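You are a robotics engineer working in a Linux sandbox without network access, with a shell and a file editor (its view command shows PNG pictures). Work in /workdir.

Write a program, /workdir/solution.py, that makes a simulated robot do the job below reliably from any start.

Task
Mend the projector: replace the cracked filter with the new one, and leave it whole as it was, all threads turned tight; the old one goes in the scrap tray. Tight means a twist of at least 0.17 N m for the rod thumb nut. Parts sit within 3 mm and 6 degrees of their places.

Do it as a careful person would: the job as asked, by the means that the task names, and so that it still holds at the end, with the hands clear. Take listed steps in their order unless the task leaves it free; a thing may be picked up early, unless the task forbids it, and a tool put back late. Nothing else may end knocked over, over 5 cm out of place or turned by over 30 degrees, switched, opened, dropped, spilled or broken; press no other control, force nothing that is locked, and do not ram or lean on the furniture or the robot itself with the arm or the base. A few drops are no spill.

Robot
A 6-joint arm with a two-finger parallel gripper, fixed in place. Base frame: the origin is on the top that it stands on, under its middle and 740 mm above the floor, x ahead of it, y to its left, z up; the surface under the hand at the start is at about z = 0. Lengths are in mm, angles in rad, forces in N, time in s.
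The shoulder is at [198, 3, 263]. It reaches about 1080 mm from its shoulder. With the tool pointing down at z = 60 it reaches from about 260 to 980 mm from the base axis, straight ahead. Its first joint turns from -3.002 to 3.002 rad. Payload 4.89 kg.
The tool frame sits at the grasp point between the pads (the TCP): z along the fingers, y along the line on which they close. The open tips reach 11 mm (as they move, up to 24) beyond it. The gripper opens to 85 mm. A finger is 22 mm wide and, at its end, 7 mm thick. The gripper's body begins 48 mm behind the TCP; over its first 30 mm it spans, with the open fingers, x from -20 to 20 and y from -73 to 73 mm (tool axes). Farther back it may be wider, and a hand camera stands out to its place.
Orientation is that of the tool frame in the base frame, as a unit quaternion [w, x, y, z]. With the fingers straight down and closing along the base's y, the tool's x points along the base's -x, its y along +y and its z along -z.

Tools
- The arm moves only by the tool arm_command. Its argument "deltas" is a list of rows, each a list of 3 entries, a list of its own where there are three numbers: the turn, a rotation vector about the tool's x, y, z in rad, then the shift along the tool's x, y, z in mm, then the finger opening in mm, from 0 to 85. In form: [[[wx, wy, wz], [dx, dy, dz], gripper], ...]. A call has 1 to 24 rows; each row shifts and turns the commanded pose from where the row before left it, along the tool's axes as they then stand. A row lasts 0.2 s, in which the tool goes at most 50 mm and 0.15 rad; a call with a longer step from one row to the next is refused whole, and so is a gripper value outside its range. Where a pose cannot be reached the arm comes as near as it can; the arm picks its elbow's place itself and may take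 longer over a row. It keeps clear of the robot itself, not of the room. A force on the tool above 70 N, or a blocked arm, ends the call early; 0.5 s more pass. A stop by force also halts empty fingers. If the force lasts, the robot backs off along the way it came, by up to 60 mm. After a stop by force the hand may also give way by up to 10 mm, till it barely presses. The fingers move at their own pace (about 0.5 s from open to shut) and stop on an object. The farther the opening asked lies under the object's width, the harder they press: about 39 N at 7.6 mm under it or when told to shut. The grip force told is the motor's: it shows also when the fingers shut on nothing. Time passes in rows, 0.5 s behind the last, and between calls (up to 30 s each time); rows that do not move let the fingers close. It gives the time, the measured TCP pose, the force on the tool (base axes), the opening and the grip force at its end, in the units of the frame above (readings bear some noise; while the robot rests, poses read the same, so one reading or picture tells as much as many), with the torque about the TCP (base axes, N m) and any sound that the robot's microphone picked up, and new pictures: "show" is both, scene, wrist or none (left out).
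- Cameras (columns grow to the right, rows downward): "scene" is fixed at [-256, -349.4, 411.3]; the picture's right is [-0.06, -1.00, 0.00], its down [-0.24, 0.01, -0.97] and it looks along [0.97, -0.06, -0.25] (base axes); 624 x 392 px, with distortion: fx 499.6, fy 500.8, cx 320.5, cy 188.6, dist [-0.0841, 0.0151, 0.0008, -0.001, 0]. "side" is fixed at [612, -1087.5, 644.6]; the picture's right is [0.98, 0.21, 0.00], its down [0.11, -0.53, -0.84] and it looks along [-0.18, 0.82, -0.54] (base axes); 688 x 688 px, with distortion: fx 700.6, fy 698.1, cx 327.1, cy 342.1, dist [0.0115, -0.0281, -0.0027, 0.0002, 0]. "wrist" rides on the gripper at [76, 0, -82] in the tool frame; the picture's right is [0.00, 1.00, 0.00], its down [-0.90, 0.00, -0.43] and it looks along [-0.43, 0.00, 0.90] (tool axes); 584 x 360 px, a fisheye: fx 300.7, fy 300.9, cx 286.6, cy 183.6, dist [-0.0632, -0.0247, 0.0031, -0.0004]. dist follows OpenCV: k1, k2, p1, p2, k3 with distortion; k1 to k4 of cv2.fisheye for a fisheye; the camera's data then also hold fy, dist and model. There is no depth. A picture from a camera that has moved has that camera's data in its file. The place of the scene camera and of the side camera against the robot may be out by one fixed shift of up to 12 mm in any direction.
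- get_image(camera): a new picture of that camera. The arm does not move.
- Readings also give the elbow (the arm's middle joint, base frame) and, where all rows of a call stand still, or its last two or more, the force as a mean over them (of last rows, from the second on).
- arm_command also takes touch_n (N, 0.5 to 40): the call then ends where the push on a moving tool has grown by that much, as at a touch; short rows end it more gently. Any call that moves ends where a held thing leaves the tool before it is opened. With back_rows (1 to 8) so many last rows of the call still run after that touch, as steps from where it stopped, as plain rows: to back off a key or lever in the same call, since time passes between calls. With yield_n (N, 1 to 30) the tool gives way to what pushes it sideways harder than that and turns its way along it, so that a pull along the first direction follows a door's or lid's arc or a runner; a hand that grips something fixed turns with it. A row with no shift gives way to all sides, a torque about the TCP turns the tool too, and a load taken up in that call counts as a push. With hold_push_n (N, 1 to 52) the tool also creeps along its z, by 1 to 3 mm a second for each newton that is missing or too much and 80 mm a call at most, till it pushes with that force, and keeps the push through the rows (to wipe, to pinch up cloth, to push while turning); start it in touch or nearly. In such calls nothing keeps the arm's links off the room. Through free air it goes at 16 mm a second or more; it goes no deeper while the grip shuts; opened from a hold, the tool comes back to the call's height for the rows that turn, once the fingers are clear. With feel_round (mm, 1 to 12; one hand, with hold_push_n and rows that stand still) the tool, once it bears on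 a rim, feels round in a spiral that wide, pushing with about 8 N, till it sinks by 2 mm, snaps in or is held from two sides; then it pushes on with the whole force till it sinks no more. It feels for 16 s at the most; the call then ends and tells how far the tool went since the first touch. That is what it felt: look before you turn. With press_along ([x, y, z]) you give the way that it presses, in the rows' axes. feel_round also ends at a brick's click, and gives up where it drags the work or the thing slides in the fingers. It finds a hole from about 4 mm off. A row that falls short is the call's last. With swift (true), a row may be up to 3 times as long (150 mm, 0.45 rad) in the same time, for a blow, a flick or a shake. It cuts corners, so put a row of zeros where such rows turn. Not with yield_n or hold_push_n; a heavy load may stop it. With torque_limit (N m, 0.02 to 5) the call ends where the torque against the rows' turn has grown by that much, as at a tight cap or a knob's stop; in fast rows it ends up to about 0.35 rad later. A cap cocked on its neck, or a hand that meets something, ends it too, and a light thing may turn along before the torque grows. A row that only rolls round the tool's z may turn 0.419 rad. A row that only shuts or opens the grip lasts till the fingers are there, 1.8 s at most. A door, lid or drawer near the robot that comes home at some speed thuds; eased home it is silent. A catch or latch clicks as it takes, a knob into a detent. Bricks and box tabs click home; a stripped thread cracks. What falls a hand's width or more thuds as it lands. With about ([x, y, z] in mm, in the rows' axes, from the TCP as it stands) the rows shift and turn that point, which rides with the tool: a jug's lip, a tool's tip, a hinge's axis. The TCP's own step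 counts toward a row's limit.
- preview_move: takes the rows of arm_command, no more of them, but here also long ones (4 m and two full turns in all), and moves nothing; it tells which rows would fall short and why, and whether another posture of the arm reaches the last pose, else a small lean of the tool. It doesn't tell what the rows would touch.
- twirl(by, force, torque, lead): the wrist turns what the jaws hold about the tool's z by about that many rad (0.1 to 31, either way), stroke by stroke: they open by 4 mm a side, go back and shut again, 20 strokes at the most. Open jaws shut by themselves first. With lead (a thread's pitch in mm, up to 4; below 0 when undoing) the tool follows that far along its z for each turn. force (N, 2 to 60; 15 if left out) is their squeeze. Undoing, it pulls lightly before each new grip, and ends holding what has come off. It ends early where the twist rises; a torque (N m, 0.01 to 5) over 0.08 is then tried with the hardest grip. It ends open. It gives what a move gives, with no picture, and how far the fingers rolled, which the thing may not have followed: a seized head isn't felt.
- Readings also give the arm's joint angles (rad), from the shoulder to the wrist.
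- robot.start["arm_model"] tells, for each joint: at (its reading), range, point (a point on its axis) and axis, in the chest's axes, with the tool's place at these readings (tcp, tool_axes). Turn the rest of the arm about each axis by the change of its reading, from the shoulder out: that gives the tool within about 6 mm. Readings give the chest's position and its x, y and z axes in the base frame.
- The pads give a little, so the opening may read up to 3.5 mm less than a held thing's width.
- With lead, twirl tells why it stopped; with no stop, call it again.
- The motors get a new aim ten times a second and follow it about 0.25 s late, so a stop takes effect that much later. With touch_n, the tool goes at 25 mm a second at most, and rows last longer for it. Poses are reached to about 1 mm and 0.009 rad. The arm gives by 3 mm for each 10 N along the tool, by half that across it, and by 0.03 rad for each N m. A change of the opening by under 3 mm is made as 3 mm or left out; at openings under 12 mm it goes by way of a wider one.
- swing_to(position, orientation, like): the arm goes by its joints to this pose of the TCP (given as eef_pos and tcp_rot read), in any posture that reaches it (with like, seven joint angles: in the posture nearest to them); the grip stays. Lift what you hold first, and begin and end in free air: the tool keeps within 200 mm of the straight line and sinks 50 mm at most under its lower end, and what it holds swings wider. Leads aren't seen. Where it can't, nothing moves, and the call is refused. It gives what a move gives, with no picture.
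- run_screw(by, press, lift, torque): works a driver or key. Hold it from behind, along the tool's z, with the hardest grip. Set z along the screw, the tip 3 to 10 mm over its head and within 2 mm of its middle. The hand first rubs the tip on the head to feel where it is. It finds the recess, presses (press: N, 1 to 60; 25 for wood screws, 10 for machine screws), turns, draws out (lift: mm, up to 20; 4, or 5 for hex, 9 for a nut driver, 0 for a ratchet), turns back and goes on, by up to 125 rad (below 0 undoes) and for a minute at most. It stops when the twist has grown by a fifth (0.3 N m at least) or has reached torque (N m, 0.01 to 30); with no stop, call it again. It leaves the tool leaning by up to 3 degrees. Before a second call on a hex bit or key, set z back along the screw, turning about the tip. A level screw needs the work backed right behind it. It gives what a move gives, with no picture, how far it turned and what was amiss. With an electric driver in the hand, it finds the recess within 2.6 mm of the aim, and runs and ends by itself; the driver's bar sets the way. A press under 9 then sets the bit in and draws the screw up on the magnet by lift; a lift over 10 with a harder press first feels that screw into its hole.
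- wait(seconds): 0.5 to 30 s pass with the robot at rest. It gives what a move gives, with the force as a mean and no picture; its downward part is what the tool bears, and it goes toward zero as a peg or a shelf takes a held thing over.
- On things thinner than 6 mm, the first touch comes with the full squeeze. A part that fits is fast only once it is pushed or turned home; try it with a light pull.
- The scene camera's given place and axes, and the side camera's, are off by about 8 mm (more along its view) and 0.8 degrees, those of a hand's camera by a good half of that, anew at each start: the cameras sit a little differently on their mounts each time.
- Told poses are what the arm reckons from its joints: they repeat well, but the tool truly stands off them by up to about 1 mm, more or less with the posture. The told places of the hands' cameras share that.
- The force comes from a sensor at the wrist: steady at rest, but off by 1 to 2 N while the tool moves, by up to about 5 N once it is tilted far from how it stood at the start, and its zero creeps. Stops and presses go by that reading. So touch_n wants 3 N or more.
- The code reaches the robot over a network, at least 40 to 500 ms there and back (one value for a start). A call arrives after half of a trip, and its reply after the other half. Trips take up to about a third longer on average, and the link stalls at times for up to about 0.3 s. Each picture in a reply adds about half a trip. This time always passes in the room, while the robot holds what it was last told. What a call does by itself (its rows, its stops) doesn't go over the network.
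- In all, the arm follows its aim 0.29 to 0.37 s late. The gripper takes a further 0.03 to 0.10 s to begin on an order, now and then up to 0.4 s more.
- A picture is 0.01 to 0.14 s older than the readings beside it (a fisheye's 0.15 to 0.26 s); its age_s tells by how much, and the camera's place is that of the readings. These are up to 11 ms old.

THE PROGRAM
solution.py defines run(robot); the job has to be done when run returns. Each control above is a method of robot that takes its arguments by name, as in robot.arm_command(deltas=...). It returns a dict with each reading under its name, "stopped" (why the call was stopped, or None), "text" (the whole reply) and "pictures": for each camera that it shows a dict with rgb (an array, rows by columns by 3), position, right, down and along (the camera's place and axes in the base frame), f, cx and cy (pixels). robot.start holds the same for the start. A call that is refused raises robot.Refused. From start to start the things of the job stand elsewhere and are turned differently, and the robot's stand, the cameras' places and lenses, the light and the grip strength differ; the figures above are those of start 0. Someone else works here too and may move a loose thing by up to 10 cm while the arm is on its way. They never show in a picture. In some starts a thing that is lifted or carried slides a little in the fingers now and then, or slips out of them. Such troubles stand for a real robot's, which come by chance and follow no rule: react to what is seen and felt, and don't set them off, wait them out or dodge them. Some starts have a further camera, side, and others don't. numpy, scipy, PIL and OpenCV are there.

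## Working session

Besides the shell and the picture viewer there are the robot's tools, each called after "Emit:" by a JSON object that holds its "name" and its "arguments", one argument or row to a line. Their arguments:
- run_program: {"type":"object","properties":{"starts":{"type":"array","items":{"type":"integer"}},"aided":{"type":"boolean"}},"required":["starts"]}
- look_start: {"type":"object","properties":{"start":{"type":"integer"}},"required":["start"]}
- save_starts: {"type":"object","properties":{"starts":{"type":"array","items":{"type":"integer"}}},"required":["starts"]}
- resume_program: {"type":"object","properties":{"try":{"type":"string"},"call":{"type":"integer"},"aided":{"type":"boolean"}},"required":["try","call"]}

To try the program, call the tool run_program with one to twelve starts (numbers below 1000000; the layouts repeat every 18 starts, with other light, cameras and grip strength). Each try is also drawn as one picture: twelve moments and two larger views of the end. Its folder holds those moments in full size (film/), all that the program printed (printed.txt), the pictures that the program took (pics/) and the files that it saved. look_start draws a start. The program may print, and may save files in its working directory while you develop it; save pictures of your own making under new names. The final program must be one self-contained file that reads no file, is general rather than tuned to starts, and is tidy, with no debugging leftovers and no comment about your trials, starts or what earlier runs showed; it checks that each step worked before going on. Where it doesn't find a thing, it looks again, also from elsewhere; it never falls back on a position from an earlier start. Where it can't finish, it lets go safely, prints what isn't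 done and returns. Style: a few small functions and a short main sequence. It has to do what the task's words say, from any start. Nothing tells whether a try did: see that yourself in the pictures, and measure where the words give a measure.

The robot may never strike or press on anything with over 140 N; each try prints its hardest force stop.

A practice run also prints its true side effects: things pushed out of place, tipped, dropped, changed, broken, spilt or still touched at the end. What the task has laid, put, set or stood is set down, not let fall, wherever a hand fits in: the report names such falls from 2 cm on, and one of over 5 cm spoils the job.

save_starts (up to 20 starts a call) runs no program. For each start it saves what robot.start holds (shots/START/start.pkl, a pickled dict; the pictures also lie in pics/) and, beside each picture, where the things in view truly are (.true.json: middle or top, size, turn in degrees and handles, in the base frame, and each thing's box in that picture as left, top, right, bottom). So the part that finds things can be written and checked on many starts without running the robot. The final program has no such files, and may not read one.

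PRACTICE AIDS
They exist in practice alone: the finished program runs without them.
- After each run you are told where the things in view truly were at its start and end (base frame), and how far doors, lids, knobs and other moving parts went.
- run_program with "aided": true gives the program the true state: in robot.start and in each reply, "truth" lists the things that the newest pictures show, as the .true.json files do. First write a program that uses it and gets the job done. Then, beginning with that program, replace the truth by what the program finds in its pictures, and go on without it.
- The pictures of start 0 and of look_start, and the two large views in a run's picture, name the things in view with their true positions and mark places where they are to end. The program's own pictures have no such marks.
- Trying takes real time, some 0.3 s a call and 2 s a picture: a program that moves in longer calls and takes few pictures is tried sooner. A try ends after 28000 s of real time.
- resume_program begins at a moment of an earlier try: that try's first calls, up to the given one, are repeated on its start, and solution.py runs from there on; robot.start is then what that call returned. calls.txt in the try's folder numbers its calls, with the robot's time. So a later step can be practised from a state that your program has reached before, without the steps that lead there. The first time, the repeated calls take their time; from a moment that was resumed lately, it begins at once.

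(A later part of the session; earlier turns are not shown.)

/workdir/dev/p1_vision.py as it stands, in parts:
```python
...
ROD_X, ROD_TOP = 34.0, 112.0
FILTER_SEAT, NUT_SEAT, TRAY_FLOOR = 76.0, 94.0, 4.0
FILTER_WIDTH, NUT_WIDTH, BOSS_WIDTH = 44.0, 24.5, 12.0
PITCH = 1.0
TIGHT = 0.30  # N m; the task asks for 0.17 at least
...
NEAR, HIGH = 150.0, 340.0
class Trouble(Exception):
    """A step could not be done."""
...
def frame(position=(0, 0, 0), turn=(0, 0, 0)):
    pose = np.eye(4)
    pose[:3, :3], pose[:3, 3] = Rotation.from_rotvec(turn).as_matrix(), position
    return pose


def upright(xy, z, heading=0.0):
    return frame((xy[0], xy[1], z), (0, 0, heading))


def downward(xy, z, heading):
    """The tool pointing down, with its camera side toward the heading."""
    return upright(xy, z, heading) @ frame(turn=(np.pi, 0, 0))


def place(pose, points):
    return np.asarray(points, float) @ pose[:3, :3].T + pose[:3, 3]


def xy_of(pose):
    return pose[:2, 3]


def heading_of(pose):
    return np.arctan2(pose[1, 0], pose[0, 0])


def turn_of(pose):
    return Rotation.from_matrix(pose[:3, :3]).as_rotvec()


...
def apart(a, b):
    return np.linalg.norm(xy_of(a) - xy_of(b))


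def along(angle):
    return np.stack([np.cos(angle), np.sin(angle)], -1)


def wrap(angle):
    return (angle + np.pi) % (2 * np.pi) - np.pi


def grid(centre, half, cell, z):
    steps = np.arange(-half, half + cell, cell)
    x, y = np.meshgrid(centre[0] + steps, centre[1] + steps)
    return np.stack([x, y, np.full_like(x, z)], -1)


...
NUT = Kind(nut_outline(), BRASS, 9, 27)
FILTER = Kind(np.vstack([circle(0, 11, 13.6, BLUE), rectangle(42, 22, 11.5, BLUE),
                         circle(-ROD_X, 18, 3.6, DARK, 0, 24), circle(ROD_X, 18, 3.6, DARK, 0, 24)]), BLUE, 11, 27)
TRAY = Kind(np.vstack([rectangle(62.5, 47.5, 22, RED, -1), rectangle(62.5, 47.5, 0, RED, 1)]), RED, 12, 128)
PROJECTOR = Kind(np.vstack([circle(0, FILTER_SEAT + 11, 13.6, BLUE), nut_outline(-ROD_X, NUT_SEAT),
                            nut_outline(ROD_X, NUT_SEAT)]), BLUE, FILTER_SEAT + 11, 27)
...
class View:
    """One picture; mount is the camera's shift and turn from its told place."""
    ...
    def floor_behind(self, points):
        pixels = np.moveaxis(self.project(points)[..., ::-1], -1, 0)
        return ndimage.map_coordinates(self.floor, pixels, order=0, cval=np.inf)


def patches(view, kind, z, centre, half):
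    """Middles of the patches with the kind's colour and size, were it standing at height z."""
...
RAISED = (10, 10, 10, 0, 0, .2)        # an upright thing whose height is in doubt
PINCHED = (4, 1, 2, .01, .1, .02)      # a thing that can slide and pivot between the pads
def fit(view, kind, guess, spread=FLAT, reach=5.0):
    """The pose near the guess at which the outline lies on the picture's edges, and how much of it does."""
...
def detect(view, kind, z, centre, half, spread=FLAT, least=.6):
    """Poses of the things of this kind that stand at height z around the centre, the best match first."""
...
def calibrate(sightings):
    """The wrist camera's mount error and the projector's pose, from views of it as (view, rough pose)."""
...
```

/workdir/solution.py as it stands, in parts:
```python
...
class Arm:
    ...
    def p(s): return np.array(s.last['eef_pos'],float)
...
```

```bash
cd /workdir; cat > dev/p2_hand.py <<'E'


# ---------------------------------------------------------------- the arm

ARM_AXIS, ARM_OFFSET = np.array([60.0, 0.0]), 133.0


def polar(xy):
    x, y = np.moveaxis(xy - ARM_AXIS, -1, 0)
    return np.hypot(x, y), np.arctan2(y, x)


def rest_heading(xy):
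    """The tool's heading at this place with the last joint in the middle of its range."""
    radius, bearing = polar(xy)
    return bearing - np.arcsin(np.minimum(ARM_OFFSET / radius, 1)) + np.pi


def roll_of(pose):
    return wrap(heading_of(pose) - rest_heading(xy_of(pose)))


def at_height(pose, z):
    return frame((0, 0, z - pose[2, 3])) @ pose


def raised(pose, rise):
    return frame((0, 0, rise)) @ pose


def path(start, goal, step=45.0):
    """Tool poses from start to goal, round the arm's axis and within the last joint's range."""
    ends = np.array([[*polar(xy_of(p)), p[2, 3], rest_heading(xy_of(p)) + roll_of(p)] for p in (start, goal)])
    change = ends[1] - ends[0]
    leans = [turn_of(np.linalg.inv(downward((0, 0), 0, heading_of(p))) @ p) for p in (start, goal)]
    length = np.linalg.norm([change[0], change[1] * ends[:, 0].max(), change[2]])
    count = int(max(length / step, (abs(change[3]) + np.linalg.norm(leans[1] - leans[0])) / .14)) + 1
    poses = []
    for part in np.linspace(0, 1, count + 1):
        radius, bearing, z, heading = ends[0] + part * change
        lean = leans[0] + part * (leans[1] - leans[0])
        poses.append(downward(ARM_AXIS + radius * along(bearing), z, heading) @ frame(turn=lean))
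    return poses


def tip_depth(opening):
    return np.interp(opening, [24, 44, 60, 85], [24.4, 22.3, 19.3, 11.4])


def hand_points(opening):
    """Points on the underside of the fingers, knuckles, palm and camera, in the tool's frame."""
    half, tip = opening / 2, tip_depth(opening)
    finger = [(11, half + 8, tip), (11, half + 14, tip - 20), (14, half + 20, tip - 36), (14, half + 32, tip - 46),
              (14, (half + 101) / 2, tip / 2 - 60), (14, 69, -75), (38, 25, -62)]
    points = [(a * x, b * y, z) for x, y, z in finger for a in (-1, 0, 1) for b in (-1, 1)]
    return np.array(points + [(x, y, z) for x, z in ((60, -85), (85, -75), (108, -90)) for y in (-20, 0, 20)])


class Hand:
    """The robot's hand and camera, and the pictures taken so far."""

    def __init__(self, robot):
        self.robot, self.state, self.opening = robot, robot.start, 85.0
        self.aim, self.mount, self.views = self.pose(), np.zeros(6), []

    def pose(self):
        w, x, y, z = self.state["tcp_rot"]
        return frame(self.state["eef_pos"], Rotation.from_quat([x, y, z, w]).as_rotvec())

    def stay(self, rows=1, **options):
        self.state = self.robot.arm_command(deltas=[[[0, 0, 0], [0, 0, 0], self.opening]] * rows, **options)

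    def grip(self, opening):
        self.opening = float(opening)
        self.stay()

    def holds(self, width):
        return abs(self.state["grip_width"] - width) < 3.5 and self.state["finger_force"] > 8

    def look(self):
        self.stay(show="wrist")
        self.views.append(View(self.state["pictures"]["wrist"], self.mount))
        return self.views[-1]

    def move(self, goal, step=45.0, **guard):
        """Go to the pose; tells whether it got there without a stop."""
        poses = path(self.aim, goal, step)
        steps = [np.linalg.inv(a) @ b for a, b in zip(poses, poses[1:])]
        rows = [[turn_of(s).tolist(), s[:3, 3].tolist(), self.opening] for s in steps]
        for first in range(0, len(rows), 24):
            self.state = self.robot.arm_command(deltas=rows[first:first + 24], **guard)
            if self.state["stopped"]:
                break
        error = np.linalg.inv(goal) @ self.pose()
        arrived = not self.state["stopped"] and np.linalg.norm(error[:3, 3]) < 6
        # Half of a small error is friction, the other half is taken as drift of the commanded pose.
        self.aim = goal @ frame(error[:3, 3] / 2, turn_of(error) / 2) if arrived else self.pose()
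        return arrived

    def settle(self, goal):
        """Go to the pose as exactly as the arm's friction lets it."""
        for _ in range(4):
            self.move(goal)
            if apart(self.pose(), goal) < .35:
                break

    def feel(self, goal, force=5.0):
        """Go slowly to the pose, but stop at a touch; tells how far above it the tool ended."""
        self.move(goal, 4.0, touch_n=force)
        return self.pose()[2, 3] - goal[2, 3]

    def rise(self, z):
        self.move(at_height(self.aim, max(z, self.aim[2, 3])))

    def twirl(self, **options):
        self.state = self.robot.twirl(**options)
        self.aim = self.pose()
        return self.state["stopped"] or ""

    def is_free(self, points):
        """Whether the camera has seen through each point; low things may move, so they need a new picture."""
        floors = np.array([view.floor_behind(points) for view in self.views])
        return points[..., 2] > np.where(points[..., 2] > 25, floors.min(0), floors[-2:].min(0))

    def clearance(self, goal, opening, skip_under=0.0):
        """The free room (mm, up to 20) round the hand at this pose; below zero if it may touch something."""
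        points = place(goal, hand_points(opening))
        points = points[points[:, 2] > skip_under]
        ring = np.c_[along(np.arange(8) * np.pi / 4), np.zeros(8)]
        for margin in (0, 4, 8, 12, 16, 20):
            blocked = ~self.is_free(points[:, None] + margin * ring)
            if blocked.any():
                return margin - 4 - blocked.mean()
        return 20.0

    def travel(self, goal):
        """Up, across at the lowest height at which the way is clear, and down; tells whether it got there."""
        body = np.vstack([hand_points(self.opening), [(x, y, 34) for x in (-52, 0, 52) for y in (-32, 32)]])
        for z in (max(self.aim[2, 3], goal[2, 3]), NEAR, 230.0, HIGH):
            z = max(z, self.aim[2, 3], goal[2, 3])
            way = path(at_height(self.aim, z), at_height(goal, z), 15.0)
            if self.views and self.is_free(np.array([place(pose, body) for pose in way])).all():
                break
        for pose in (at_height(self.aim, z), at_height(goal, z), goal):
            if not np.allclose(pose, self.aim, atol=.8) or pose is goal:
                if not self.move(pose):
                    return False
        return True
E
cat > dev/p3_job.py <<'E'


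# ---------------------------------------------------------------- finding things

def view_from(hand, xy, z):
    """A picture from above this place, or from as near to it as the arm gets."""
    radius, bearing = polar(xy)
    xy = ARM_AXIS + np.clip(radius, 340, 720 if z > 250 else 860) * along(np.clip(bearing, -1.7, 1.7))
    hand.travel(downward(xy, z, polar(xy)[1] + np.pi))
    return hand.look()


def round_about(xy):
    """Places from which to look down on the bench round this point."""
    bearing = polar(xy)[1]
    out, left = along(bearing), along(bearing + np.pi / 2)
    return [xy + a * out + b * left for a, b in ((-70, -110), (-70, 110), (-240, 0), (120, -110), (120, 110),
                                                 (-140, -280), (-140, 280))]


def find_projector(hand):
    """Search from above, first round the tray as the fixed cameras show it, then all over the bench."""
    fixed = [View(picture) for name, picture in hand.state["pictures"].items() if name != "wrist"]
    hints = [xy for view in fixed for xy in patches(view, TRAY, 0, (400, -100), 850)]
    sweep = [ARM_AXIS + radius * along(bearing) for radius in (400, 650) for bearing in np.arange(-1.5, 1.6, .5)]
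    for xy in [spot for hint in hints[:1] for spot in round_about(hint)] + sweep:
        view = view_from(hand, xy, 380.0)
        for pose in detect(view, PROJECTOR, 0, view.origin, 480, RAISED, .8):
            if abs(pose[2, 3]) < 30 and (exact := survey(hand, pose)) is not None:
                return exact
    raise Trouble("the projector was not found")


def survey(hand, rough):
    """Look at the projector from several sides, which gives its exact pose and calibrates the camera."""
    rest = rest_heading(xy_of(rough))
    square = heading_of(rough) + np.round((rest - heading_of(rough)) / (np.pi / 2)) * np.pi / 2
    sightings = []
    for turn, back, side, z in ((0, 20, 0, 230), (-1, 15, 60, 160), (-1, 15, -60, 160), (0, 15, 60, 160),
                                (0, 15, -60, 160), (1, 15, 60, 160), (1, 15, -60, 160), (1, 20, 0, 150)):
        hand.move(downward(xy_of(rough), z, square + turn * np.pi / 2) @ frame((-back, side, 0)))
        view = hand.look()
        sightings += [(view, pose) for pose in detect(view, PROJECTOR, 0, xy_of(rough), 50, RAISED, .7)[:1]]
    if len(sightings) < 5:
        return None
    mount, pose, share = calibrate(sightings)
    log("cal", len(sightings), mount[:3], mount[3:] * 1e3, xy_of(pose), np.degrees(heading_of(pose)), share)
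    if share < .75:
        return None
    hand.mount = mount
    for view in hand.views:
        view.mount = mount
    return pose


def loose(view, kind, centre, half):
    """Things of this kind that lie on the bench, the nearest to the centre first; pictures of them don't count."""
    ring = np.c_[(np.abs(kind.outline[:, 0]).max() + 16) * along(np.arange(24) * np.pi / 12), np.zeros(24)]
    poses = [pose for pose in detect(view, kind, 0, centre, half, least=.4 if kind is TRAY else .65)
             if np.isfinite(view.floor_behind(place(pose, ring))).mean() > .3]
    return sorted(poses, key=lambda pose: np.linalg.norm(xy_of(pose) - centre))


def locate(hand, kind, near, name):
    """Find a loose thing: first where it was last seen, else from further up and from other sides."""
    known = [pose for view in hand.views[::-1] for pose in loose(view, kind, near, 400)] if kind is not NUT else []
    hint = xy_of(known[0]) if known else near
    for xy, z in [(hint, NEAR + 20)] + [(spot, HIGH) for spot in round_about(near)]:
        view = view_from(hand, xy, z)
        found = loose(view, kind, hint, 450)
        if found and z == HIGH:
            found = loose(view_from(hand, xy_of(found[0]), NEAR + 20), kind, xy_of(found[0]), 150) or found
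        if found:
            log("found", name, xy_of(found[0]), np.degrees(heading_of(found[0])))
            return found[0]
    raise Trouble(f"the {name} was not found")


def free_spot(hand, near, taken=()):
    """A place within easy reach, close by, with bare bench all round it."""
    points = grid(near, 320, 10.0, 1)
    bare = np.any([view.floor_behind(points) == 0 for view in hand.views], 0)
    room, xy = ndimage.distance_transform_edt(np.pad(bare, 1))[1:-1, 1:-1] * 10, points[..., :2]
    for other in taken:
        room = np.minimum(room, np.linalg.norm(xy - other, axis=-1))
    radius, bearing = polar(xy)
    score = np.minimum(room, 90) - .15 * np.linalg.norm(xy - near, axis=-1)
    score[(radius < 340) | (radius > 780) | (bearing < -1.55)] = -np.inf
    return xy.reshape(-1, 2)[score.argmax()]


# ---------------------------------------------------------------- handling

def grip_pose(thing, width, heading):
    """The tool's pose for holding the thing, with the fingertips just above its underside."""
    return downward(xy_of(thing), thing[2, 3] + tip_depth(width) + 2, heading)


def lengthwise(thing):
    """The headings along the thing that the last joint reaches, the easier first."""
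    headings = [heading_of(thing) + turn for turn in (0, np.pi)]
    rolls = [abs(wrap(heading - rest_heading(xy_of(thing)))) for heading in headings]
    return [heading for roll, heading in sorted(zip(rolls, headings)) if roll < 2.75]


def grasp(hand, goal, width):
    """From above the pose, go down round the thing and shut the fingers on it."""
    if hand.feel(goal, 7.0) > 2:
        return False
    hand.grip(width - 9)
    log("grasp", hand.pose()[:3, 3] - goal[:3, 3], hand.state["grip_width"], hand.state["wrist_force"])
    return hand.holds(width)


def pick(hand, kind, width, near, name):
    """Pick a thing up from the bench; gives its pose in the tool's frame."""
    for _ in range(5):
        hand.grip(width + 14)
        thing = locate(hand, kind, near, name)
        near = xy_of(thing)
        rest = rest_heading(near)
        headings = lengthwise(thing) if kind is FILTER else rest + np.array([0, .6, -.6, 1.2, -1.2, 1.8, -1.8])
        options = [grip_pose(thing, width, heading) for heading in headings]
        rooms = [hand.clearance(goal, hand.opening, 30) for goal in options]
        log("rooms", rooms)
        goal = options[int(np.argmax(rooms))]
        hand.travel(raised(goal, 130 if max(rooms) < 12 else 50))
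        hand.feel(raised(goal, 45), 7.0)
        exact, share = fit(hand.look(), kind, thing)
        log("hover", xy_of(exact) - xy_of(thing), share)
        if share > .65:
            goal = exact @ np.linalg.inv(thing) @ goal
            if grasp(hand, goal, width):
                grip = np.linalg.inv(hand.pose()) @ exact
                hand.feel(raised(goal, 12), 12.0)
                hand.rise(goal[2, 3] + 45)
                return grip
        hand.grip(width + 14)
        hand.rise(NEAR)
    raise Trouble(f"the {name} could not be picked up")


def in_hand(hand, kind, grip):
    """The held thing's pose in the tool's frame, measured anew."""
    view, tool = hand.look(), hand.pose()
    axes = tool @ frame(turn=(np.pi, 0, 0))
    guess = frame(place(tool, grip[:3, 3]), turn_of(axes))
    out = []
    for spread in ((4, 1, 0, 0, 0, .02), PINCHED):
        pose, share = fit(view, kind, guess, spread)
        seen = np.linalg.inv(tool) @ pose
        out.append(seen)
        log("in hand", seen[:3, 3], np.degrees(turn_of(np.linalg.inv(axes) @ pose)), share, "was", grip[:3, 3])
    return out[0]


def set_down(hand, goal, width):
    """Lower the held thing till it stands, let go of it and draw back."""
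    hand.travel(raised(goal, 45))
    hand.move(raised(goal, 10))
    height = hand.feel(raised(goal, -5)) - 5
    log("set down", height, hand.state["grip_width"])
    hand.grip(width + 8)
    hand.rise(goal[2, 3] + 60)


# ---------------------------------------------------------------- the steps of the job

def take_off_nut(hand, rod, spot):
    hand.grip(40)
    goal = grip_pose(raised(rod, NUT_SEAT), NUT_WIDTH, rest_heading(xy_of(rod)))
    hand.travel(at_height(goal, NEAR))
    hand.settle(raised(goal, 18))
    if not grasp(hand, goal, NUT_WIDTH):
        raise Trouble("a nut could not be gripped")
    for _ in range(8):
        why = hand.twirl(by=-31, lead=-PITCH, force=30, torque=.8)
        log("undo", why, hand.state["fingers rolled"], hand.state["eef_pos"])
        if "come off" in why:
            break
    else:
        raise Trouble("a nut did not come off")
    hand.opening = NUT_WIDTH - 9
    hand.feel(raised(hand.aim, 14), 10.0)
    hand.rise(NEAR + 5)
    in_hand(hand, NUT, frame((0, 0, tip_depth(NUT_WIDTH) + 2)))
    set_down(hand, grip_pose(upright(spot, 0), NUT_WIDTH, rest_heading(spot)), NUT_WIDTH)


def scrap_filter(hand, projector):
    tray = locate(hand, TRAY, xy_of(projector), "scrap tray")
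    hand.grip(FILTER_WIDTH + 14)
    goal = grip_pose(raised(projector, FILTER_SEAT), FILTER_WIDTH, lengthwise(projector)[0])
    hand.travel(at_height(goal, NEAR))
    hand.settle(raised(goal, 14))
    if not grasp(hand, goal, FILTER_WIDTH):
        raise Trouble("the cracked filter could not be gripped")
    log("lift", hand.feel(raised(hand.aim, 45), 15.0), hand.state["wrist_force"])
    hand.rise(NEAR + 5)
    in_hand(hand, FILTER, frame((0, 0, tip_depth(FILTER_WIDTH) + 2)))
    options = [grip_pose(raised(tray, TRAY_FLOOR), FILTER_WIDTH, heading) for heading in lengthwise(tray)]
    rooms = [hand.clearance(goal, FILTER_WIDTH + 8, 40) for goal in options]
    goal = options[int(np.argmax(rooms))]
    hand.travel(raised(goal, 60))
    exact, share = fit(hand.look(), TRAY, tray, reach=10)
    log("tray", rooms, xy_of(exact) - xy_of(tray), share)
    set_down(hand, goal, FILTER_WIDTH)


def fit_filter(hand, projector):
    grip = pick(hand, FILTER, FILTER_WIDTH, xy_of(projector), "new filter")
    seat = upright(xy_of(projector), FILTER_SEAT, lengthwise(projector)[0])
    hand.travel(at_height(grip_pose(seat, FILTER_WIDTH, heading_of(seat)), NEAR + 5))
    goal = seat @ np.linalg.inv(in_hand(hand, FILTER, grip))
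    hand.settle(raised(goal, ROD_TOP - FILTER_SEAT + 4))
    height = hand.feel(raised(goal, -3), 6.0) - 3
    log("filter on", height, xy_of(hand.pose()) - xy_of(goal), hand.state["wrist_force"])
    if height > 2:
        raise Trouble("the new filter did not go onto the rods")
    hand.grip(FILTER_WIDTH + 14)
    hand.rise(NEAR)


def fit_nut(hand, rod, spot):
    grip = pick(hand, NUT, NUT_WIDTH, spot, "nut")
    seat = upright(xy_of(rod), NUT_SEAT, rest_heading(xy_of(rod)))
    hand.travel(at_height(grip_pose(seat, NUT_WIDTH, heading_of(seat)), NEAR + 5))
    goal = seat @ np.linalg.inv(in_hand(hand, NUT, grip))
    hand.settle(raised(goal, ROD_TOP - NUT_SEAT + 4))
    height = hand.feel(goal, 5.0)
    log("nut on", height, xy_of(hand.pose()) - xy_of(goal), hand.state["wrist_force"])
    for _ in range(6):
        why = hand.twirl(by=31, lead=PITCH, force=30, torque=TIGHT)
        log("do up", why, hand.state["fingers rolled"], hand.state["eef_pos"], hand.state["moment"])
        if why:
            break
    hand.grip(40)
    hand.rise(NEAR)
    log("nut now", *[(p[:3, 3] - seat[:3, 3], s) for p, s in [fit(hand.look(), NUT, seat, RAISED)]][0])


def run(robot):
    hand = Hand(robot)
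    try:
        projector = find_projector(hand)
        rods = [projector @ frame((x, 0, 0)) for x in (-ROD_X, ROD_X)]
        spots = []
        for rod in rods:
            spots.append(free_spot(hand, xy_of(rod), spots))
            log("spot", spots[-1])
            take_off_nut(hand, rod, spots[-1])
        scrap_filter(hand, projector)
        fit_filter(hand, projector)
        for rod, spot in zip(rods, spots):
            fit_nut(hand, rod, spot)
    except Trouble as trouble:
        print("Not done:", trouble)
    hand.rise(230.0)
E
cat > dev/p4_dev.py <<'E'


# ---- development only
import json as _json
np.set_printoptions(suppress=True, linewidth=200, precision=2)
_LOG = open("log.txt", "w", buffering=1)
_CALLS = open("trace.txt", "w", buffering=1)
_N = [0, 0.0]


def log(*a):
    print(f"#{_N[0]} {_N[1]:.0f}s", *[round(float(x), 2) if isinstance(x, (float, np.floating)) else
                                       np.round(x, 2) if isinstance(x, list) else x for x in a], file=_LOG)


class _Spy:
    def __init__(self, robot):
        self._r, self.start, self.Refused = robot, robot.start, robot.Refused

    def __getattr__(self, name):
        def call(**kw):
            r = getattr(self._r, name)(**kw)
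            _N[0] += 1
            _N[1] = r.get("clock", _N[1])
            args = {k: (len(v), v[-1][2]) if k == "deltas" else v for k, v in kw.items()}
            skip = ("text", "pictures", "elbow", "chest position", "chest axes", "joint angles", "joints allow a turn about the tool's z of", "truth")
            print(_N[0], name, args, {k: v for k, v in r.items() if k not in skip}, file=_CALLS)
            if r.get("truth"):
                print("   truth", [(t["name"], t.get("centre"), t["yaw"], t.get("tilt")) for t in r["truth"] if "filter" in t["name"] or "nut" in t["name"] or "tray" in t["name"]], file=_CALLS)
            if r.get("stopped") and "as much as was asked" not in r["stopped"] and name != "twirl":
                log("STOP", r["stopped"], r.get("eef_pos"))
            if any("sound" in k or "heard" in k for k in r):
                log("SOUND", {k: v for k, v in r.items() if "sound" in k or "heard" in k})
            return r
        return call


_run = run


def run(robot):
    _run(_Spy(robot))
E
cat > dev/build.sh <<'E'
cd /workdir; cat dev/p1_vision.py dev/p2_hand.py dev/p3_job.py dev/p4_dev.py $@ > solution.py; python3 -m py_compile solution.py; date
E
sh dev/build.sh
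```

```text
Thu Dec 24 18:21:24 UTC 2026
```

Emit:
{"name": "run_program", "arguments": {
  "starts": [0,1,5,10,11,17]
}}

```text
start 0: the program ran to its end; ended at 992 s after 176 calls; force stops 0; side effects: none; picture: runs/005_start0/film.png
truly, at the start (base frame, mm): grating plate middle [524.0, -300.0, 49.0], turned -45.0 degrees; lens plate middle [524.0, -300.0, 67.0], turned -45.0 degrees; new filter middle [532.0, -509.0, 9.0], turned 64.0 degrees; rod thumb nut middle [500.0, -276.0, 102.0], turned -45.0 degrees; rod thumb nut middle [548.0, -324.0, 102.0], turned -45.0 degrees; cracked filter middle [524.0, -300.0, 85.0], turned -45.0 degrees; scrap tray top [676.0, -375.0, 4.0], turned -45.0 degrees
truly, at the end (base frame, mm): grating plate middle [524.0, -300.0, 49.0], turned -45.0 degrees; lens plate middle [524.0, -300.0, 67.0], turned -45.0 degrees; new filter middle [524.0, -300.0, 85.0], turned 135.0 degrees; rod thumb nut middle [500.0, -276.0, 101.0], turned -49.0 degrees; rod thumb nut middle [548.0, -324.0, 101.0], turned 106.0 degrees; cracked filter middle [676.0, -376.0, 13.0], turned -45.0 degrees; scrap tray top [676.0, -375.0, 4.0], turned -45.0 degrees; scrap tray middle [676.0, -375.0, 11.0], turned -45.0 degrees; projector leaflet middle [772.0, -187.0, 133.0], turned -50.0 degrees; red plug middle [407.0, -14.0, 8.0], turned -45.0 degrees; green plug middle [375.0, 20.0, 8.0], turned -45.0 degrees; yellow plug middle [342.0, 53.0, 8.0], turned -45.0 degrees

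start 1: the program ran to its end; ended at 993 s after 168 calls; force stops 0; side effects: none; picture: runs/005_start1/film.png
truly, at the start (base frame, mm): grating plate middle [419.0, -54.0, 49.0], turned -45.0 degrees; lens plate middle [419.0, -54.0, 67.0], turned -45.0 degrees; new filter middle [368.0, -244.0, 9.0], turned 61.0 degrees; rod thumb nut middle [395.0, -30.0, 101.0], turned -45.0 degrees; rod thumb nut middle [443.0, -78.0, 101.0], turned -45.0 degrees; cracked filter middle [419.0, -54.0, 85.0], turned -45.0 degrees; scrap tray top [571.0, -129.0, 4.0], turned -45.0 degrees; scrap tray middle [571.0, -129.0, 11.0], turned -45.0 degrees
truly, at the end (base frame, mm): grating plate middle [419.0, -54.0, 49.0], turned -45.0 degrees; lens plate middle [419.0, -54.0, 67.0], turned -45.0 degrees; new filter middle [419.0, -54.0, 85.0], turned 135.0 degrees; rod thumb nut middle [395.0, -30.0, 101.0], turned -122.0 degrees; rod thumb nut middle [443.0, -78.0, 101.0], turned -85.0 degrees; cracked filter middle [572.0, -129.0, 13.0], turned -45.0 degrees; scrap tray top [571.0, -129.0, 4.0], turned -45.0 degrees; scrap tray middle [571.0, -129.0, 11.0], turned -45.0 degrees; projector leaflet middle [678.0, 90.0, 133.0], turned -49.0 degrees; red plug middle [302.0, 232.0, 8.0], turned -45.0 degrees; green plug middle [270.0, 266.0, 8.0], turned -45.0 degrees; yellow plug middle [237.0, 299.0, 8.0], turned -45.0 degrees

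start 5: the program ran to its end; ended at 679 s after 158 calls; force stops 0; side effects: rod nut on the floor; picture: runs/005_start5/film.png
truly, at the start (base frame, mm): grating plate middle [258.0, -285.0, 49.0], turned -90.0 degrees; lens plate middle [258.0, -285.0, 67.0], turned -90.0 degrees; new filter middle [80.0, -404.0, 9.0], turned -179.0 degrees; rod thumb nut middle [258.0, -251.0, 101.0], turned -90.0 degrees; rod thumb nut middle [258.0, -319.0, 101.0], turned -90.0 degrees; cracked filter middle [258.0, -285.0, 85.0], turned -90.0 degrees; scrap tray top [209.0, -445.0, 4.0], turned -8.0 degrees; projector leaflet middle [467.0, -266.0, 133.0], turned -81.0 degrees; red plug middle [378.0, 0.0, 8.0], turned -90.0 degrees; green plug middle [379.0, 47.0, 8.0], turned -90.0 degrees
truly, at the end (base frame, mm): grating plate middle [258.0, -285.0, 49.0], turned -90.0 degrees; lens plate middle [258.0, -285.0, 67.0], turned -90.0 degrees; new filter middle [258.0, -285.0, 85.0], turned -90.0 degrees; rod thumb nut middle [165.0, -284.0, 8.0], turned 54.0 degrees; rod thumb nut middle [399.0, -1015.0, -727.0], turned -175.0 degrees; cracked filter middle [210.0, -446.0, 13.0], turned -8.0 degrees; scrap tray top [209.0, -445.0, 4.0], turned -8.0 degrees; projector leaflet middle [467.0, -266.0, 133.0], turned -81.0 degrees; scrap tray middle [209.0, -445.0, 11.0], turned -8.0 degrees; red plug middle [378.0, 0.0, 8.0], turned -90.0 degrees; green plug middle [379.0, 47.0, 8.0], turned -90.0 degrees; yellow plug middle [379.0, 94.0, 8.0], turned -90.0 degrees

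start 10: the program ran to its end; ended at 577 s after 111 calls; force stops 0; side effects: filter plate is still touched; picture: runs/005_start10/film.png
truly, at the start (base frame, mm): grating plate middle [158.0, -385.0, 49.0], turned -90.0 degrees; lens plate middle [158.0, -385.0, 67.0], turned -90.0 degrees; new filter middle [189.0, -658.0, 9.0], turned 12.0 degrees; rod thumb nut middle [158.0, -351.0, 101.0], turned -90.0 degrees; rod thumb nut middle [158.0, -419.0, 101.0], turned -90.0 degrees; cracked filter middle [158.0, -385.0, 85.0], turned -90.0 degrees; scrap tray top [57.0, -490.0, 4.0], turned 42.0 degrees; scrap tray middle [57.0, -490.0, 11.0], turned 42.0 degrees
truly, at the end (base frame, mm): grating plate middle [158.0, -385.0, 49.0], turned -90.0 degrees; lens plate middle [158.0, -385.0, 67.0], turned -90.0 degrees; new filter middle [158.0, -385.0, 215.0], turned 90.0 degrees; rod thumb nut middle [76.0, -324.0, 8.0], turned 84.0 degrees; rod thumb nut middle [148.0, -568.0, 8.0], turned -81.0 degrees; cracked filter middle [56.0, -494.0, 13.0], turned -138.0 degrees; scrap tray top [57.0, -490.0, 4.0], turned 42.0 degrees; projector leaflet middle [339.0, -382.0, 133.0], turned -95.0 degrees; scrap tray middle [57.0, -490.0, 11.0], turned 42.0 degrees; red plug middle [278.0, -100.0, 8.0], turned -90.0 degrees; green plug middle [280.0, -53.0, 8.0], turned -90.0 degrees
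Not done: the new filter did not go onto the rods

start 11: the program ran to its end; ended at 917 s after 214 calls; force stops 0; side effects: none; picture: runs/005_start11/film.png
truly, at the start (base frame, mm): grating plate middle [208.0, -285.0, 49.0], turned -90.0 degrees; lens plate middle [208.0, -285.0, 67.0], turned -90.0 degrees; new filter middle [337.0, -300.0, 9.0], turned -89.0 degrees; rod thumb nut middle [208.0, -251.0, 101.0], turned -90.0 degrees; rod thumb nut middle [208.0, -319.0, 101.0], turned -90.0 degrees; cracked filter middle [208.0, -285.0, 85.0], turned -90.0 degrees; scrap tray top [263.0, -445.0, 4.0], turned -90.0 degrees; projector leaflet middle [498.0, -389.0, 133.0], turned -97.0 degrees; red plug middle [328.0, 0.0, 8.0], turned -90.0 degrees; green plug middle [329.0, 47.0, 8.0], turned -90.0 degrees; yellow plug middle [329.0, 94.0, 8.0], turned -90.0 degrees; scrap tray middle [263.0, -445.0, 11.0], turned -90.0 degrees
truly, at the end (base frame, mm): grating plate middle [208.0, -285.0, 49.0], turned -90.0 degrees; lens plate middle [208.0, -285.0, 67.0], turned -90.0 degrees; new filter middle [208.0, -285.0, 85.0], turned -90.0 degrees; rod thumb nut middle [90.0, -335.0, 8.0], turned 76.0 degrees; rod thumb nut middle [208.0, -319.0, 101.0], turned 41.0 degrees; cracked filter middle [262.0, -445.0, 13.0], turned -90.0 degrees; scrap tray top [263.0, -445.0, 4.0], turned -90.0 degrees; scrap tray middle [263.0, -445.0, 11.0], turned -90.0 degrees; projector leaflet middle [498.0, -389.0, 133.0], turned -97.0 degrees
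Not done: the nut could not be picked up

start 17: the program ran to its end; ended at 607 s after 117 calls; force stops 0; side effects: filter plate is still touched; picture: runs/005_start17/film.png
truly, at the start (base frame, mm): grating plate middle [635.0, 108.0, 49.0], turned 0.0 degrees; lens plate middle [635.0, 108.0, 67.0], turned 0.0 degrees; new filter middle [932.0, 160.0, 9.0], turned -151.0 degrees; rod thumb nut middle [601.0, 108.0, 102.0], turned 0.0 degrees; rod thumb nut middle [669.0, 108.0, 102.0], turned 0.0 degrees; cracked filter middle [635.0, 108.0, 85.0], turned 0.0 degrees; scrap tray top [658.0, 208.0, 4.0], turned 178.0 degrees; red plug middle [350.0, 228.0, 8.0], turned 0.0 degrees; green plug middle [303.0, 229.0, 8.0], turned 0.0 degrees; yellow plug middle [256.0, 229.0, 8.0], turned 0.0 degrees; projector leaflet middle [650.0, 404.0, 133.0], turned 2.0 degrees
truly, at the end (base frame, mm): grating plate middle [635.0, 108.0, 49.0], turned 0.0 degrees; lens plate middle [635.0, 108.0, 67.0], turned 0.0 degrees; new filter middle [636.0, 107.0, 215.0], turned -180.0 degrees; rod thumb nut middle [491.0, 107.0, 8.0], turned 154.0 degrees; rod thumb nut middle [790.0, 107.0, 8.0], turned 154.0 degrees; cracked filter middle [658.0, 207.0, 13.0], turned -1.0 degrees; scrap tray top [658.0, 208.0, 4.0], turned 178.0 degrees; scrap tray middle [658.0, 208.0, 11.0], turned 178.0 degrees; projector leaflet middle [650.0, 404.0, 133.0], turned 2.0 degrees; red plug middle [350.0, 228.0, 8.0], turned 0.0 degrees; green plug middle [303.0, 229.0, 8.0], turned 0.0 degrees
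Not done: the new filter did not go onto the rods
```

```bash
cd /workdir; ls; ls runs; ls runs/005_start5; cat dev/p1_vision.py
```

```text
__pycache__
dev
pics
runs
shots
solution.py
start0
tools_layout.py
002_start0
003_start0
004_start0
004_start1
004_start10
004_start11
004_start12
004_start15
004_start17
004_start2
004_start3
004_start5
004_start6
004_start7
005_start0
005_start1
005_start10
005_start11
005_start17
005_start5
calls.txt
film
film.png
log.txt
pics
printed.txt
solution.py
trace.txt
"""Mend the projector: undo its two thumb nuts, swap the cracked filter for the new one, tighten the nuts."""
from collections import namedtuple

import cv2
import numpy as np
from scipy import ndimage
from scipy.optimize import least_squares
from scipy.spatial.transform import Rotation

# Sizes of the parts (mm); heights are those of undersides, above the bench.
ROD_X, ROD_TOP = 34.0, 112.0
FILTER_SEAT, NUT_SEAT, TRAY_FLOOR = 76.0, 94.0, 4.0
FILTER_WIDTH, NUT_WIDTH, BOSS_WIDTH = 44.0, 24.5, 12.0
PITCH = 1.0
TIGHT = 0.30  # N m; the task asks for 0.17 at least

# Heights of the tool point for looking closely, and for passing over everything on the bench.
NEAR, HIGH = 150.0, 340.0


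class Trouble(Exception):
    """A step could not be done."""


# ---------------------------------------------------------------- poses (4 x 4 matrices)

def frame(position=(0, 0, 0), turn=(0, 0, 0)):
    pose = np.eye(4)
    pose[:3, :3], pose[:3, 3] = Rotation.from_rotvec(turn).as_matrix(), position
    return pose


def upright(xy, z, heading=0.0):
    return frame((xy[0], xy[1], z), (0, 0, heading))


def downward(xy, z, heading):
    """The tool pointing down, with its camera side toward the heading."""
    return upright(xy, z, heading) @ frame(turn=(np.pi, 0, 0))


def place(pose, points):
    return np.asarray(points, float) @ pose[:3, :3].T + pose[:3, 3]


def xy_of(pose):
    return pose[:2, 3]


def heading_of(pose):
    return np.arctan2(pose[1, 0], pose[0, 0])


def turn_of(pose):
    return Rotation.from_matrix(pose[:3, :3]).as_rotvec()


def tilt_of(pose):
    return np.arccos(min(1.0, abs(pose[2, 2])))


def apart(a, b):
    return np.linalg.norm(xy_of(a) - xy_of(b))


def along(angle):
    return np.stack([np.cos(angle), np.sin(angle)], -1)


def wrap(angle):
    return (angle + np.pi) % (2 * np.pi) - np.pi


def grid(centre, half, cell, z):
    steps = np.arange(-half, half + cell, cell)
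    x, y = np.meshgrid(centre[0] + steps, centre[1] + steps)
    return np.stack([x, y, np.full_like(x, z)], -1)


# ---------------------------------------------------------------- what the parts look like

# An outline has a row for each edge point: place, outward normal, the colour that is stronger inside,
# and the side from which it shows (1: the camera's side, -1: the far side, 0: any).
BRASS, BLUE, RED, DARK = (.5, .5, -1), (-.5, -.5, 1), (1, -.5, -.5), (-.2, -.2, -.2)


def circle(x, z, radius, colour, side=0, count=48):
    normals = along(np.arange(count) * 2 * np.pi / count)
    return np.array([[x + radius * u, radius * v, z, u, v, 0, *colour, side] for u, v in normals])


def rectangle(half_x, half_y, z, colour, side=0):
    rows = [[s * half_x, t * half_y, z, s, 0, 0] for s in (-1, 1) for t in np.linspace(-.8, .8, 9)]
    rows += [[t * half_x, s * half_y, z, 0, s, 0] for s in (-1, 1) for t in np.linspace(-.85, .85, 15)]
    return np.array([[*row, *colour, side] for row in rows])


def nut_outline(x=0.0, z=0.0):
    return np.vstack([circle(x, z + 15, 12.0, BRASS, -1), circle(x, z + 1.5, 10.9, BRASS, 1),
                      circle(x, z + 15, 3.65, BLUE, 0, 24)])


# A kind of thing: its outline, and the colour, height and diameter of the patch by which it is noticed.
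Kind = namedtuple("Kind", "outline colour height diameter")
NUT = Kind(nut_outline(), BRASS, 9, 27)
FILTER = Kind(np.vstack([circle(0, 11, 13.6, BLUE), rectangle(42, 22, 11.5, BLUE),
                         circle(-ROD_X, 18, 3.6, DARK, 0, 24), circle(ROD_X, 18, 3.6, DARK, 0, 24)]), BLUE, 11, 27)
TRAY = Kind(np.vstack([rectangle(62.5, 47.5, 22, RED, -1), rectangle(62.5, 47.5, 0, RED, 1)]), RED, 12, 128)
PROJECTOR = Kind(np.vstack([circle(0, FILTER_SEAT + 11, 13.6, BLUE), nut_outline(-ROD_X, NUT_SEAT),
                            nut_outline(ROD_X, NUT_SEAT)]), BLUE, FILTER_SEAT + 11, 27)


def strength(rgb, colour):
    """How strongly each pixel has the colour, whatever its brightness."""
    r, g, b = np.moveaxis(np.log(rgb + 8), -1, 0)
    if colour == BLUE:
        return 1.5 * (b - np.maximum(r, g))
    return r - g - abs(g - b) / 2 if colour == RED else g - b - np.maximum(r - g - .4, 0) - np.maximum(g - r, 0)


# ---------------------------------------------------------------- pictures

class View:
    """One picture; mount is the camera's shift and turn from its told place."""

    def __init__(self, picture, mount=(0,) * 6):
        self.lens, self.mount = picture, mount
        self.rgb = cv2.GaussianBlur(picture["rgb"].astype(np.float32), (0, 0), .6)
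        self.origin = np.array(picture["position"], float)
        self.axes = np.array([picture["right"], picture["down"], picture["along"]], float)
        self.bench = self.bench_colour()
        self.floor = self.floor_heights()

    def project(self, points, mount=None):
        mount, lens = self.mount if mount is None else mount, self.lens
        seen = ((points - self.origin) @ self.axes.T - mount[:3]) @ Rotation.from_rotvec(mount[3:]).as_matrix()
        off = np.hypot(seen[..., 0], seen[..., 1]) + 1e-9
        angle = np.arctan2(off, seen[..., 2])
        fisheye = lens.get("model") == "fisheye"
        radius = angle if fisheye else np.tan(angle)
        radius = radius * (1 + sum(k * radius ** (2 * i + 2)
                                   for i, k in enumerate(lens.get("dist", [])[:4 if fisheye else 2])))
        pixels = seen[..., :2] * (radius / off)[..., None] * [lens["f"], lens.get("fy", lens["f"])]
        return np.where((angle < (1.1 if fisheye else .8))[..., None], pixels + [lens["cx"], lens["cy"]], -99)

    def colours(self, pixels):
        return cv2.remap(self.rgb, pixels.astype(np.float32), None, cv2.INTER_LINEAR)

    def bench_colour(self):
        """The commonest beige of the picture."""
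        rgb = cv2.blur(self.rgb, (9, 9))[::4, ::4].reshape(-1, 3) + 1
        warmth = np.log(rgb[:, :2].mean(1) / rgb[:, 2])
        beige = (warmth > .03) & (warmth < .5) & (abs(np.log(rgb[:, 0] / rgb[:, 1])) < .3) & (rgb.sum(1) > 120)
        if beige.sum() < 50:
            return np.median(rgb, 0)
        return np.median(rgb[beige & (warmth >= np.percentile(warmth[beige], 60))], 0)

    def floor_heights(self):
        """For each pixel, the height down to which its ray is known to be free: to bare bench, or to the tray."""
        smooth = cv2.GaussianBlur(self.rgb, (0, 0), 1.4)
        r, g, b = np.moveaxis(np.log((smooth + 8) / (self.bench + 8)), -1, 0)
        light = (r + g + b) / 3
        plain = cv2.morphologyEx(light, cv2.MORPH_GRADIENT, np.ones((3, 3), np.uint8)) < .06
        bare = plain & (abs((r + g) / 2 - b) < .075) & (abs(r - g) < .07) & (light > -.8)
        floor = np.full(bare.shape, np.inf)
        for mask, height, least in ((strength(smooth, RED) > .35, 24, 900), (bare, 0, 6000)):
            labels, _ = ndimage.label(ndimage.binary_opening(mask, np.ones((5, 5))))
            floor[(labels > 0) & (np.bincount(labels.ravel())[labels] > least)] = height
        return floor

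    def floor_behind(self, points):
        pixels = np.moveaxis(self.project(points)[..., ::-1], -1, 0)
        return ndimage.map_coordinates(self.floor, pixels, order=0, cval=np.inf)


def patches(view, kind, z, centre, half):
    """Middles of the patches with the kind's colour and size, were it standing at height z."""
    cell = kind.diameter / 20
    points = grid(centre, half, cell, z + kind.height)
    level, found = strength(view.colours(view.project(points)), kind.colour), []
    for threshold in (.6, .35, .2):
        mask = ndimage.binary_fill_holes(ndimage.binary_closing(level > threshold, iterations=2))
        labels, _ = ndimage.label(ndimage.binary_opening(mask, iterations=2))
        sizes = 2 * cell * np.sqrt(np.bincount(labels.ravel()) / np.pi)
        for label in np.flatnonzero(abs(sizes / kind.diameter - 1) < .3):
            middle = points[labels == label].mean(0)[:2]
            if all(np.linalg.norm(middle - other) > kind.diameter / 3 for other in found):
                found.append(middle)
    return found


def edge_profiles(view, outline, pose, reach):
    """For each edge point that shows: its row, pixel and normal, and the fall of its colour across the edge."""
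    points, normals = place(pose, outline[:, :3]), outline[:, 3:6] @ pose[:3, :3].T
    pixels, sight = view.project(points), view.origin - points
    distance = np.linalg.norm(sight, axis=1)
    tangent = view.project(points + .1 * np.cross(pose[:3, 2], normals)) - pixels
    across = tangent[:, ::-1] * [1, -1] / (np.linalg.norm(tangent, axis=1, keepdims=True) + 1e-9)
    across *= np.sign(((view.project(points + .1 * normals) - pixels) * across).sum(1, keepdims=True))
    shows = (normals * sight).sum(1) / distance * outline[:, 9] > -.02
    shows &= ((pixels > 4) & (pixels < np.array(view.rgb.shape[1::-1]) - 5)).all(1)
    span = np.ceil(max(3, reach * view.lens["f"] / distance.mean()))
    steps = np.arange(-span, span + .1, .5)
    colours = view.colours(pixels[:, None] + steps[:, None] * across[:, None]) / view.bench
    fall = -2 * ndimage.gaussian_filter1d((colours * outline[:, None, 6:9]).sum(2), 1.6, 1, 1, mode="nearest")
    return outline[shows], pixels[shows], across[shows], steps, fall[shows]


def find_edges(view, outline, pose, reach):
    """The edges found within reach (mm) of the outline, and the share of it that lies on an edge."""
    outline, pixels, across, steps, fall = edge_profiles(view, outline, pose, reach)
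    peak = np.clip(fall.argmax(1), 1, len(steps) - 2)
    before, top, after = (fall[np.arange(len(peak)), peak + i] for i in (-1, 0, 1))
    shift = steps[peak] + .25 * (before - after) / np.minimum(before - 2 * top + after, -1e-9)
    good = (top >= np.maximum(before, after)) & (top > .018)
    share = (good & (abs(shift) < 1)).sum() / max(len(good), 30)
    return (outline[good, :3], (pixels + shift[:, None] * across)[good], across[good]), share


def misfit(view, edges, pose, mount=None):
    points, pixels, across = edges
    return ((view.project(place(pose, points), mount) - pixels) * across).sum(1)


def solve(errors, spread, start=None):
    """Robust least squares, for values that are expected within their spread of zero."""
    spread = np.array(spread, float)
    start = np.zeros(len(spread)) if start is None else start / np.maximum(spread, 1e-9)
    return spread * least_squares(lambda v: np.append(errors(v * spread), .5 * v), start, loss="soft_l1",
                                  f_scale=.4, max_nfev=15, diff_step=None, ftol=1e-4).x


FLAT = (10, 10, 0, 0, 0, .2)           # a thing that stands at a known height
RAISED = (10, 10, 10, 0, 0, .2)        # an upright thing whose height is in doubt
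PINCHED = (4, 1, 2, .01, .1, .02)      # a thing that can slide and pivot between the pads


def fit(view, kind, guess, spread=FLAT, reach=5.0):
    """The pose near the guess at which the outline lies on the picture's edges, and how much of it does."""
    change, pose = np.zeros(6), guess
    for part in (1, .7, .45, .25, .15):
        edges, _ = find_edges(view, kind.outline, pose, reach * part)
        if len(edges[0]) < 12:
            return guess, 0.0
        change = solve(lambda v: misfit(view, edges, guess @ frame(v[:3], v[3:])), spread, change)
        pose = guess @ frame(change[:3], change[3:])
    return pose, find_edges(view, kind.outline, pose, 0)[1]


def detect(view, kind, z, centre, half, spread=FLAT, least=.6):
    """Poses of the things of this kind that stand at height z around the centre, the best match first."""
    def contrast(pose):
        fall = edge_profiles(view, kind.outline, pose, kind.diameter / 10)[-1]
        return np.sqrt(np.maximum(fall.max(1), 0)).sum()

    found = []
    for middle in patches(view, kind, z, centre, half):
        turns = [0] if kind is NUT else np.arange(0, np.pi, .08)
        guess = max((upright(middle, z, turn) for turn in turns), key=contrast)
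        found.append(fit(view, kind, guess, spread, max(5, kind.diameter / 10)))
    return [pose for pose, share in sorted(found, key=lambda f: -f[1]) if share > least]


def calibrate(sightings):
    """The wrist camera's mount error and the projector's pose, from views of it as (view, rough pose)."""
    guess = upright(np.mean([xy_of(pose) for _, pose in sightings], 0), 0, heading_of(sightings[0][1]))
    poses = [pose @ frame(turn=(0, 0, np.pi * (pose[:2, 0] @ guess[:2, 0] < 0))) for _, pose in sightings]
    values = np.zeros(12)
    for _ in range(3):
        edges = [(view, find_edges(view, PROJECTOR.outline, pose, 1)[0]) for (view, _), pose in zip(sightings, poses)]
        values = solve(lambda v: np.concatenate([misfit(view, found, guess @ frame(v[6:9], v[9:]), v[:6])
                                                 for view, found in edges]), (5, 5, 10, .01, .01, .01) + FLAT, values)
        poses = [guess @ frame(values[6:9], values[9:])] * len(poses)
        for view, _ in sightings:
            view.mount = values[:6]
    share = np.mean([find_edges(view, PROJECTOR.outline, poses[0], 0)[1] for view, _ in sightings])
    return values[:6], poses[0], share
```

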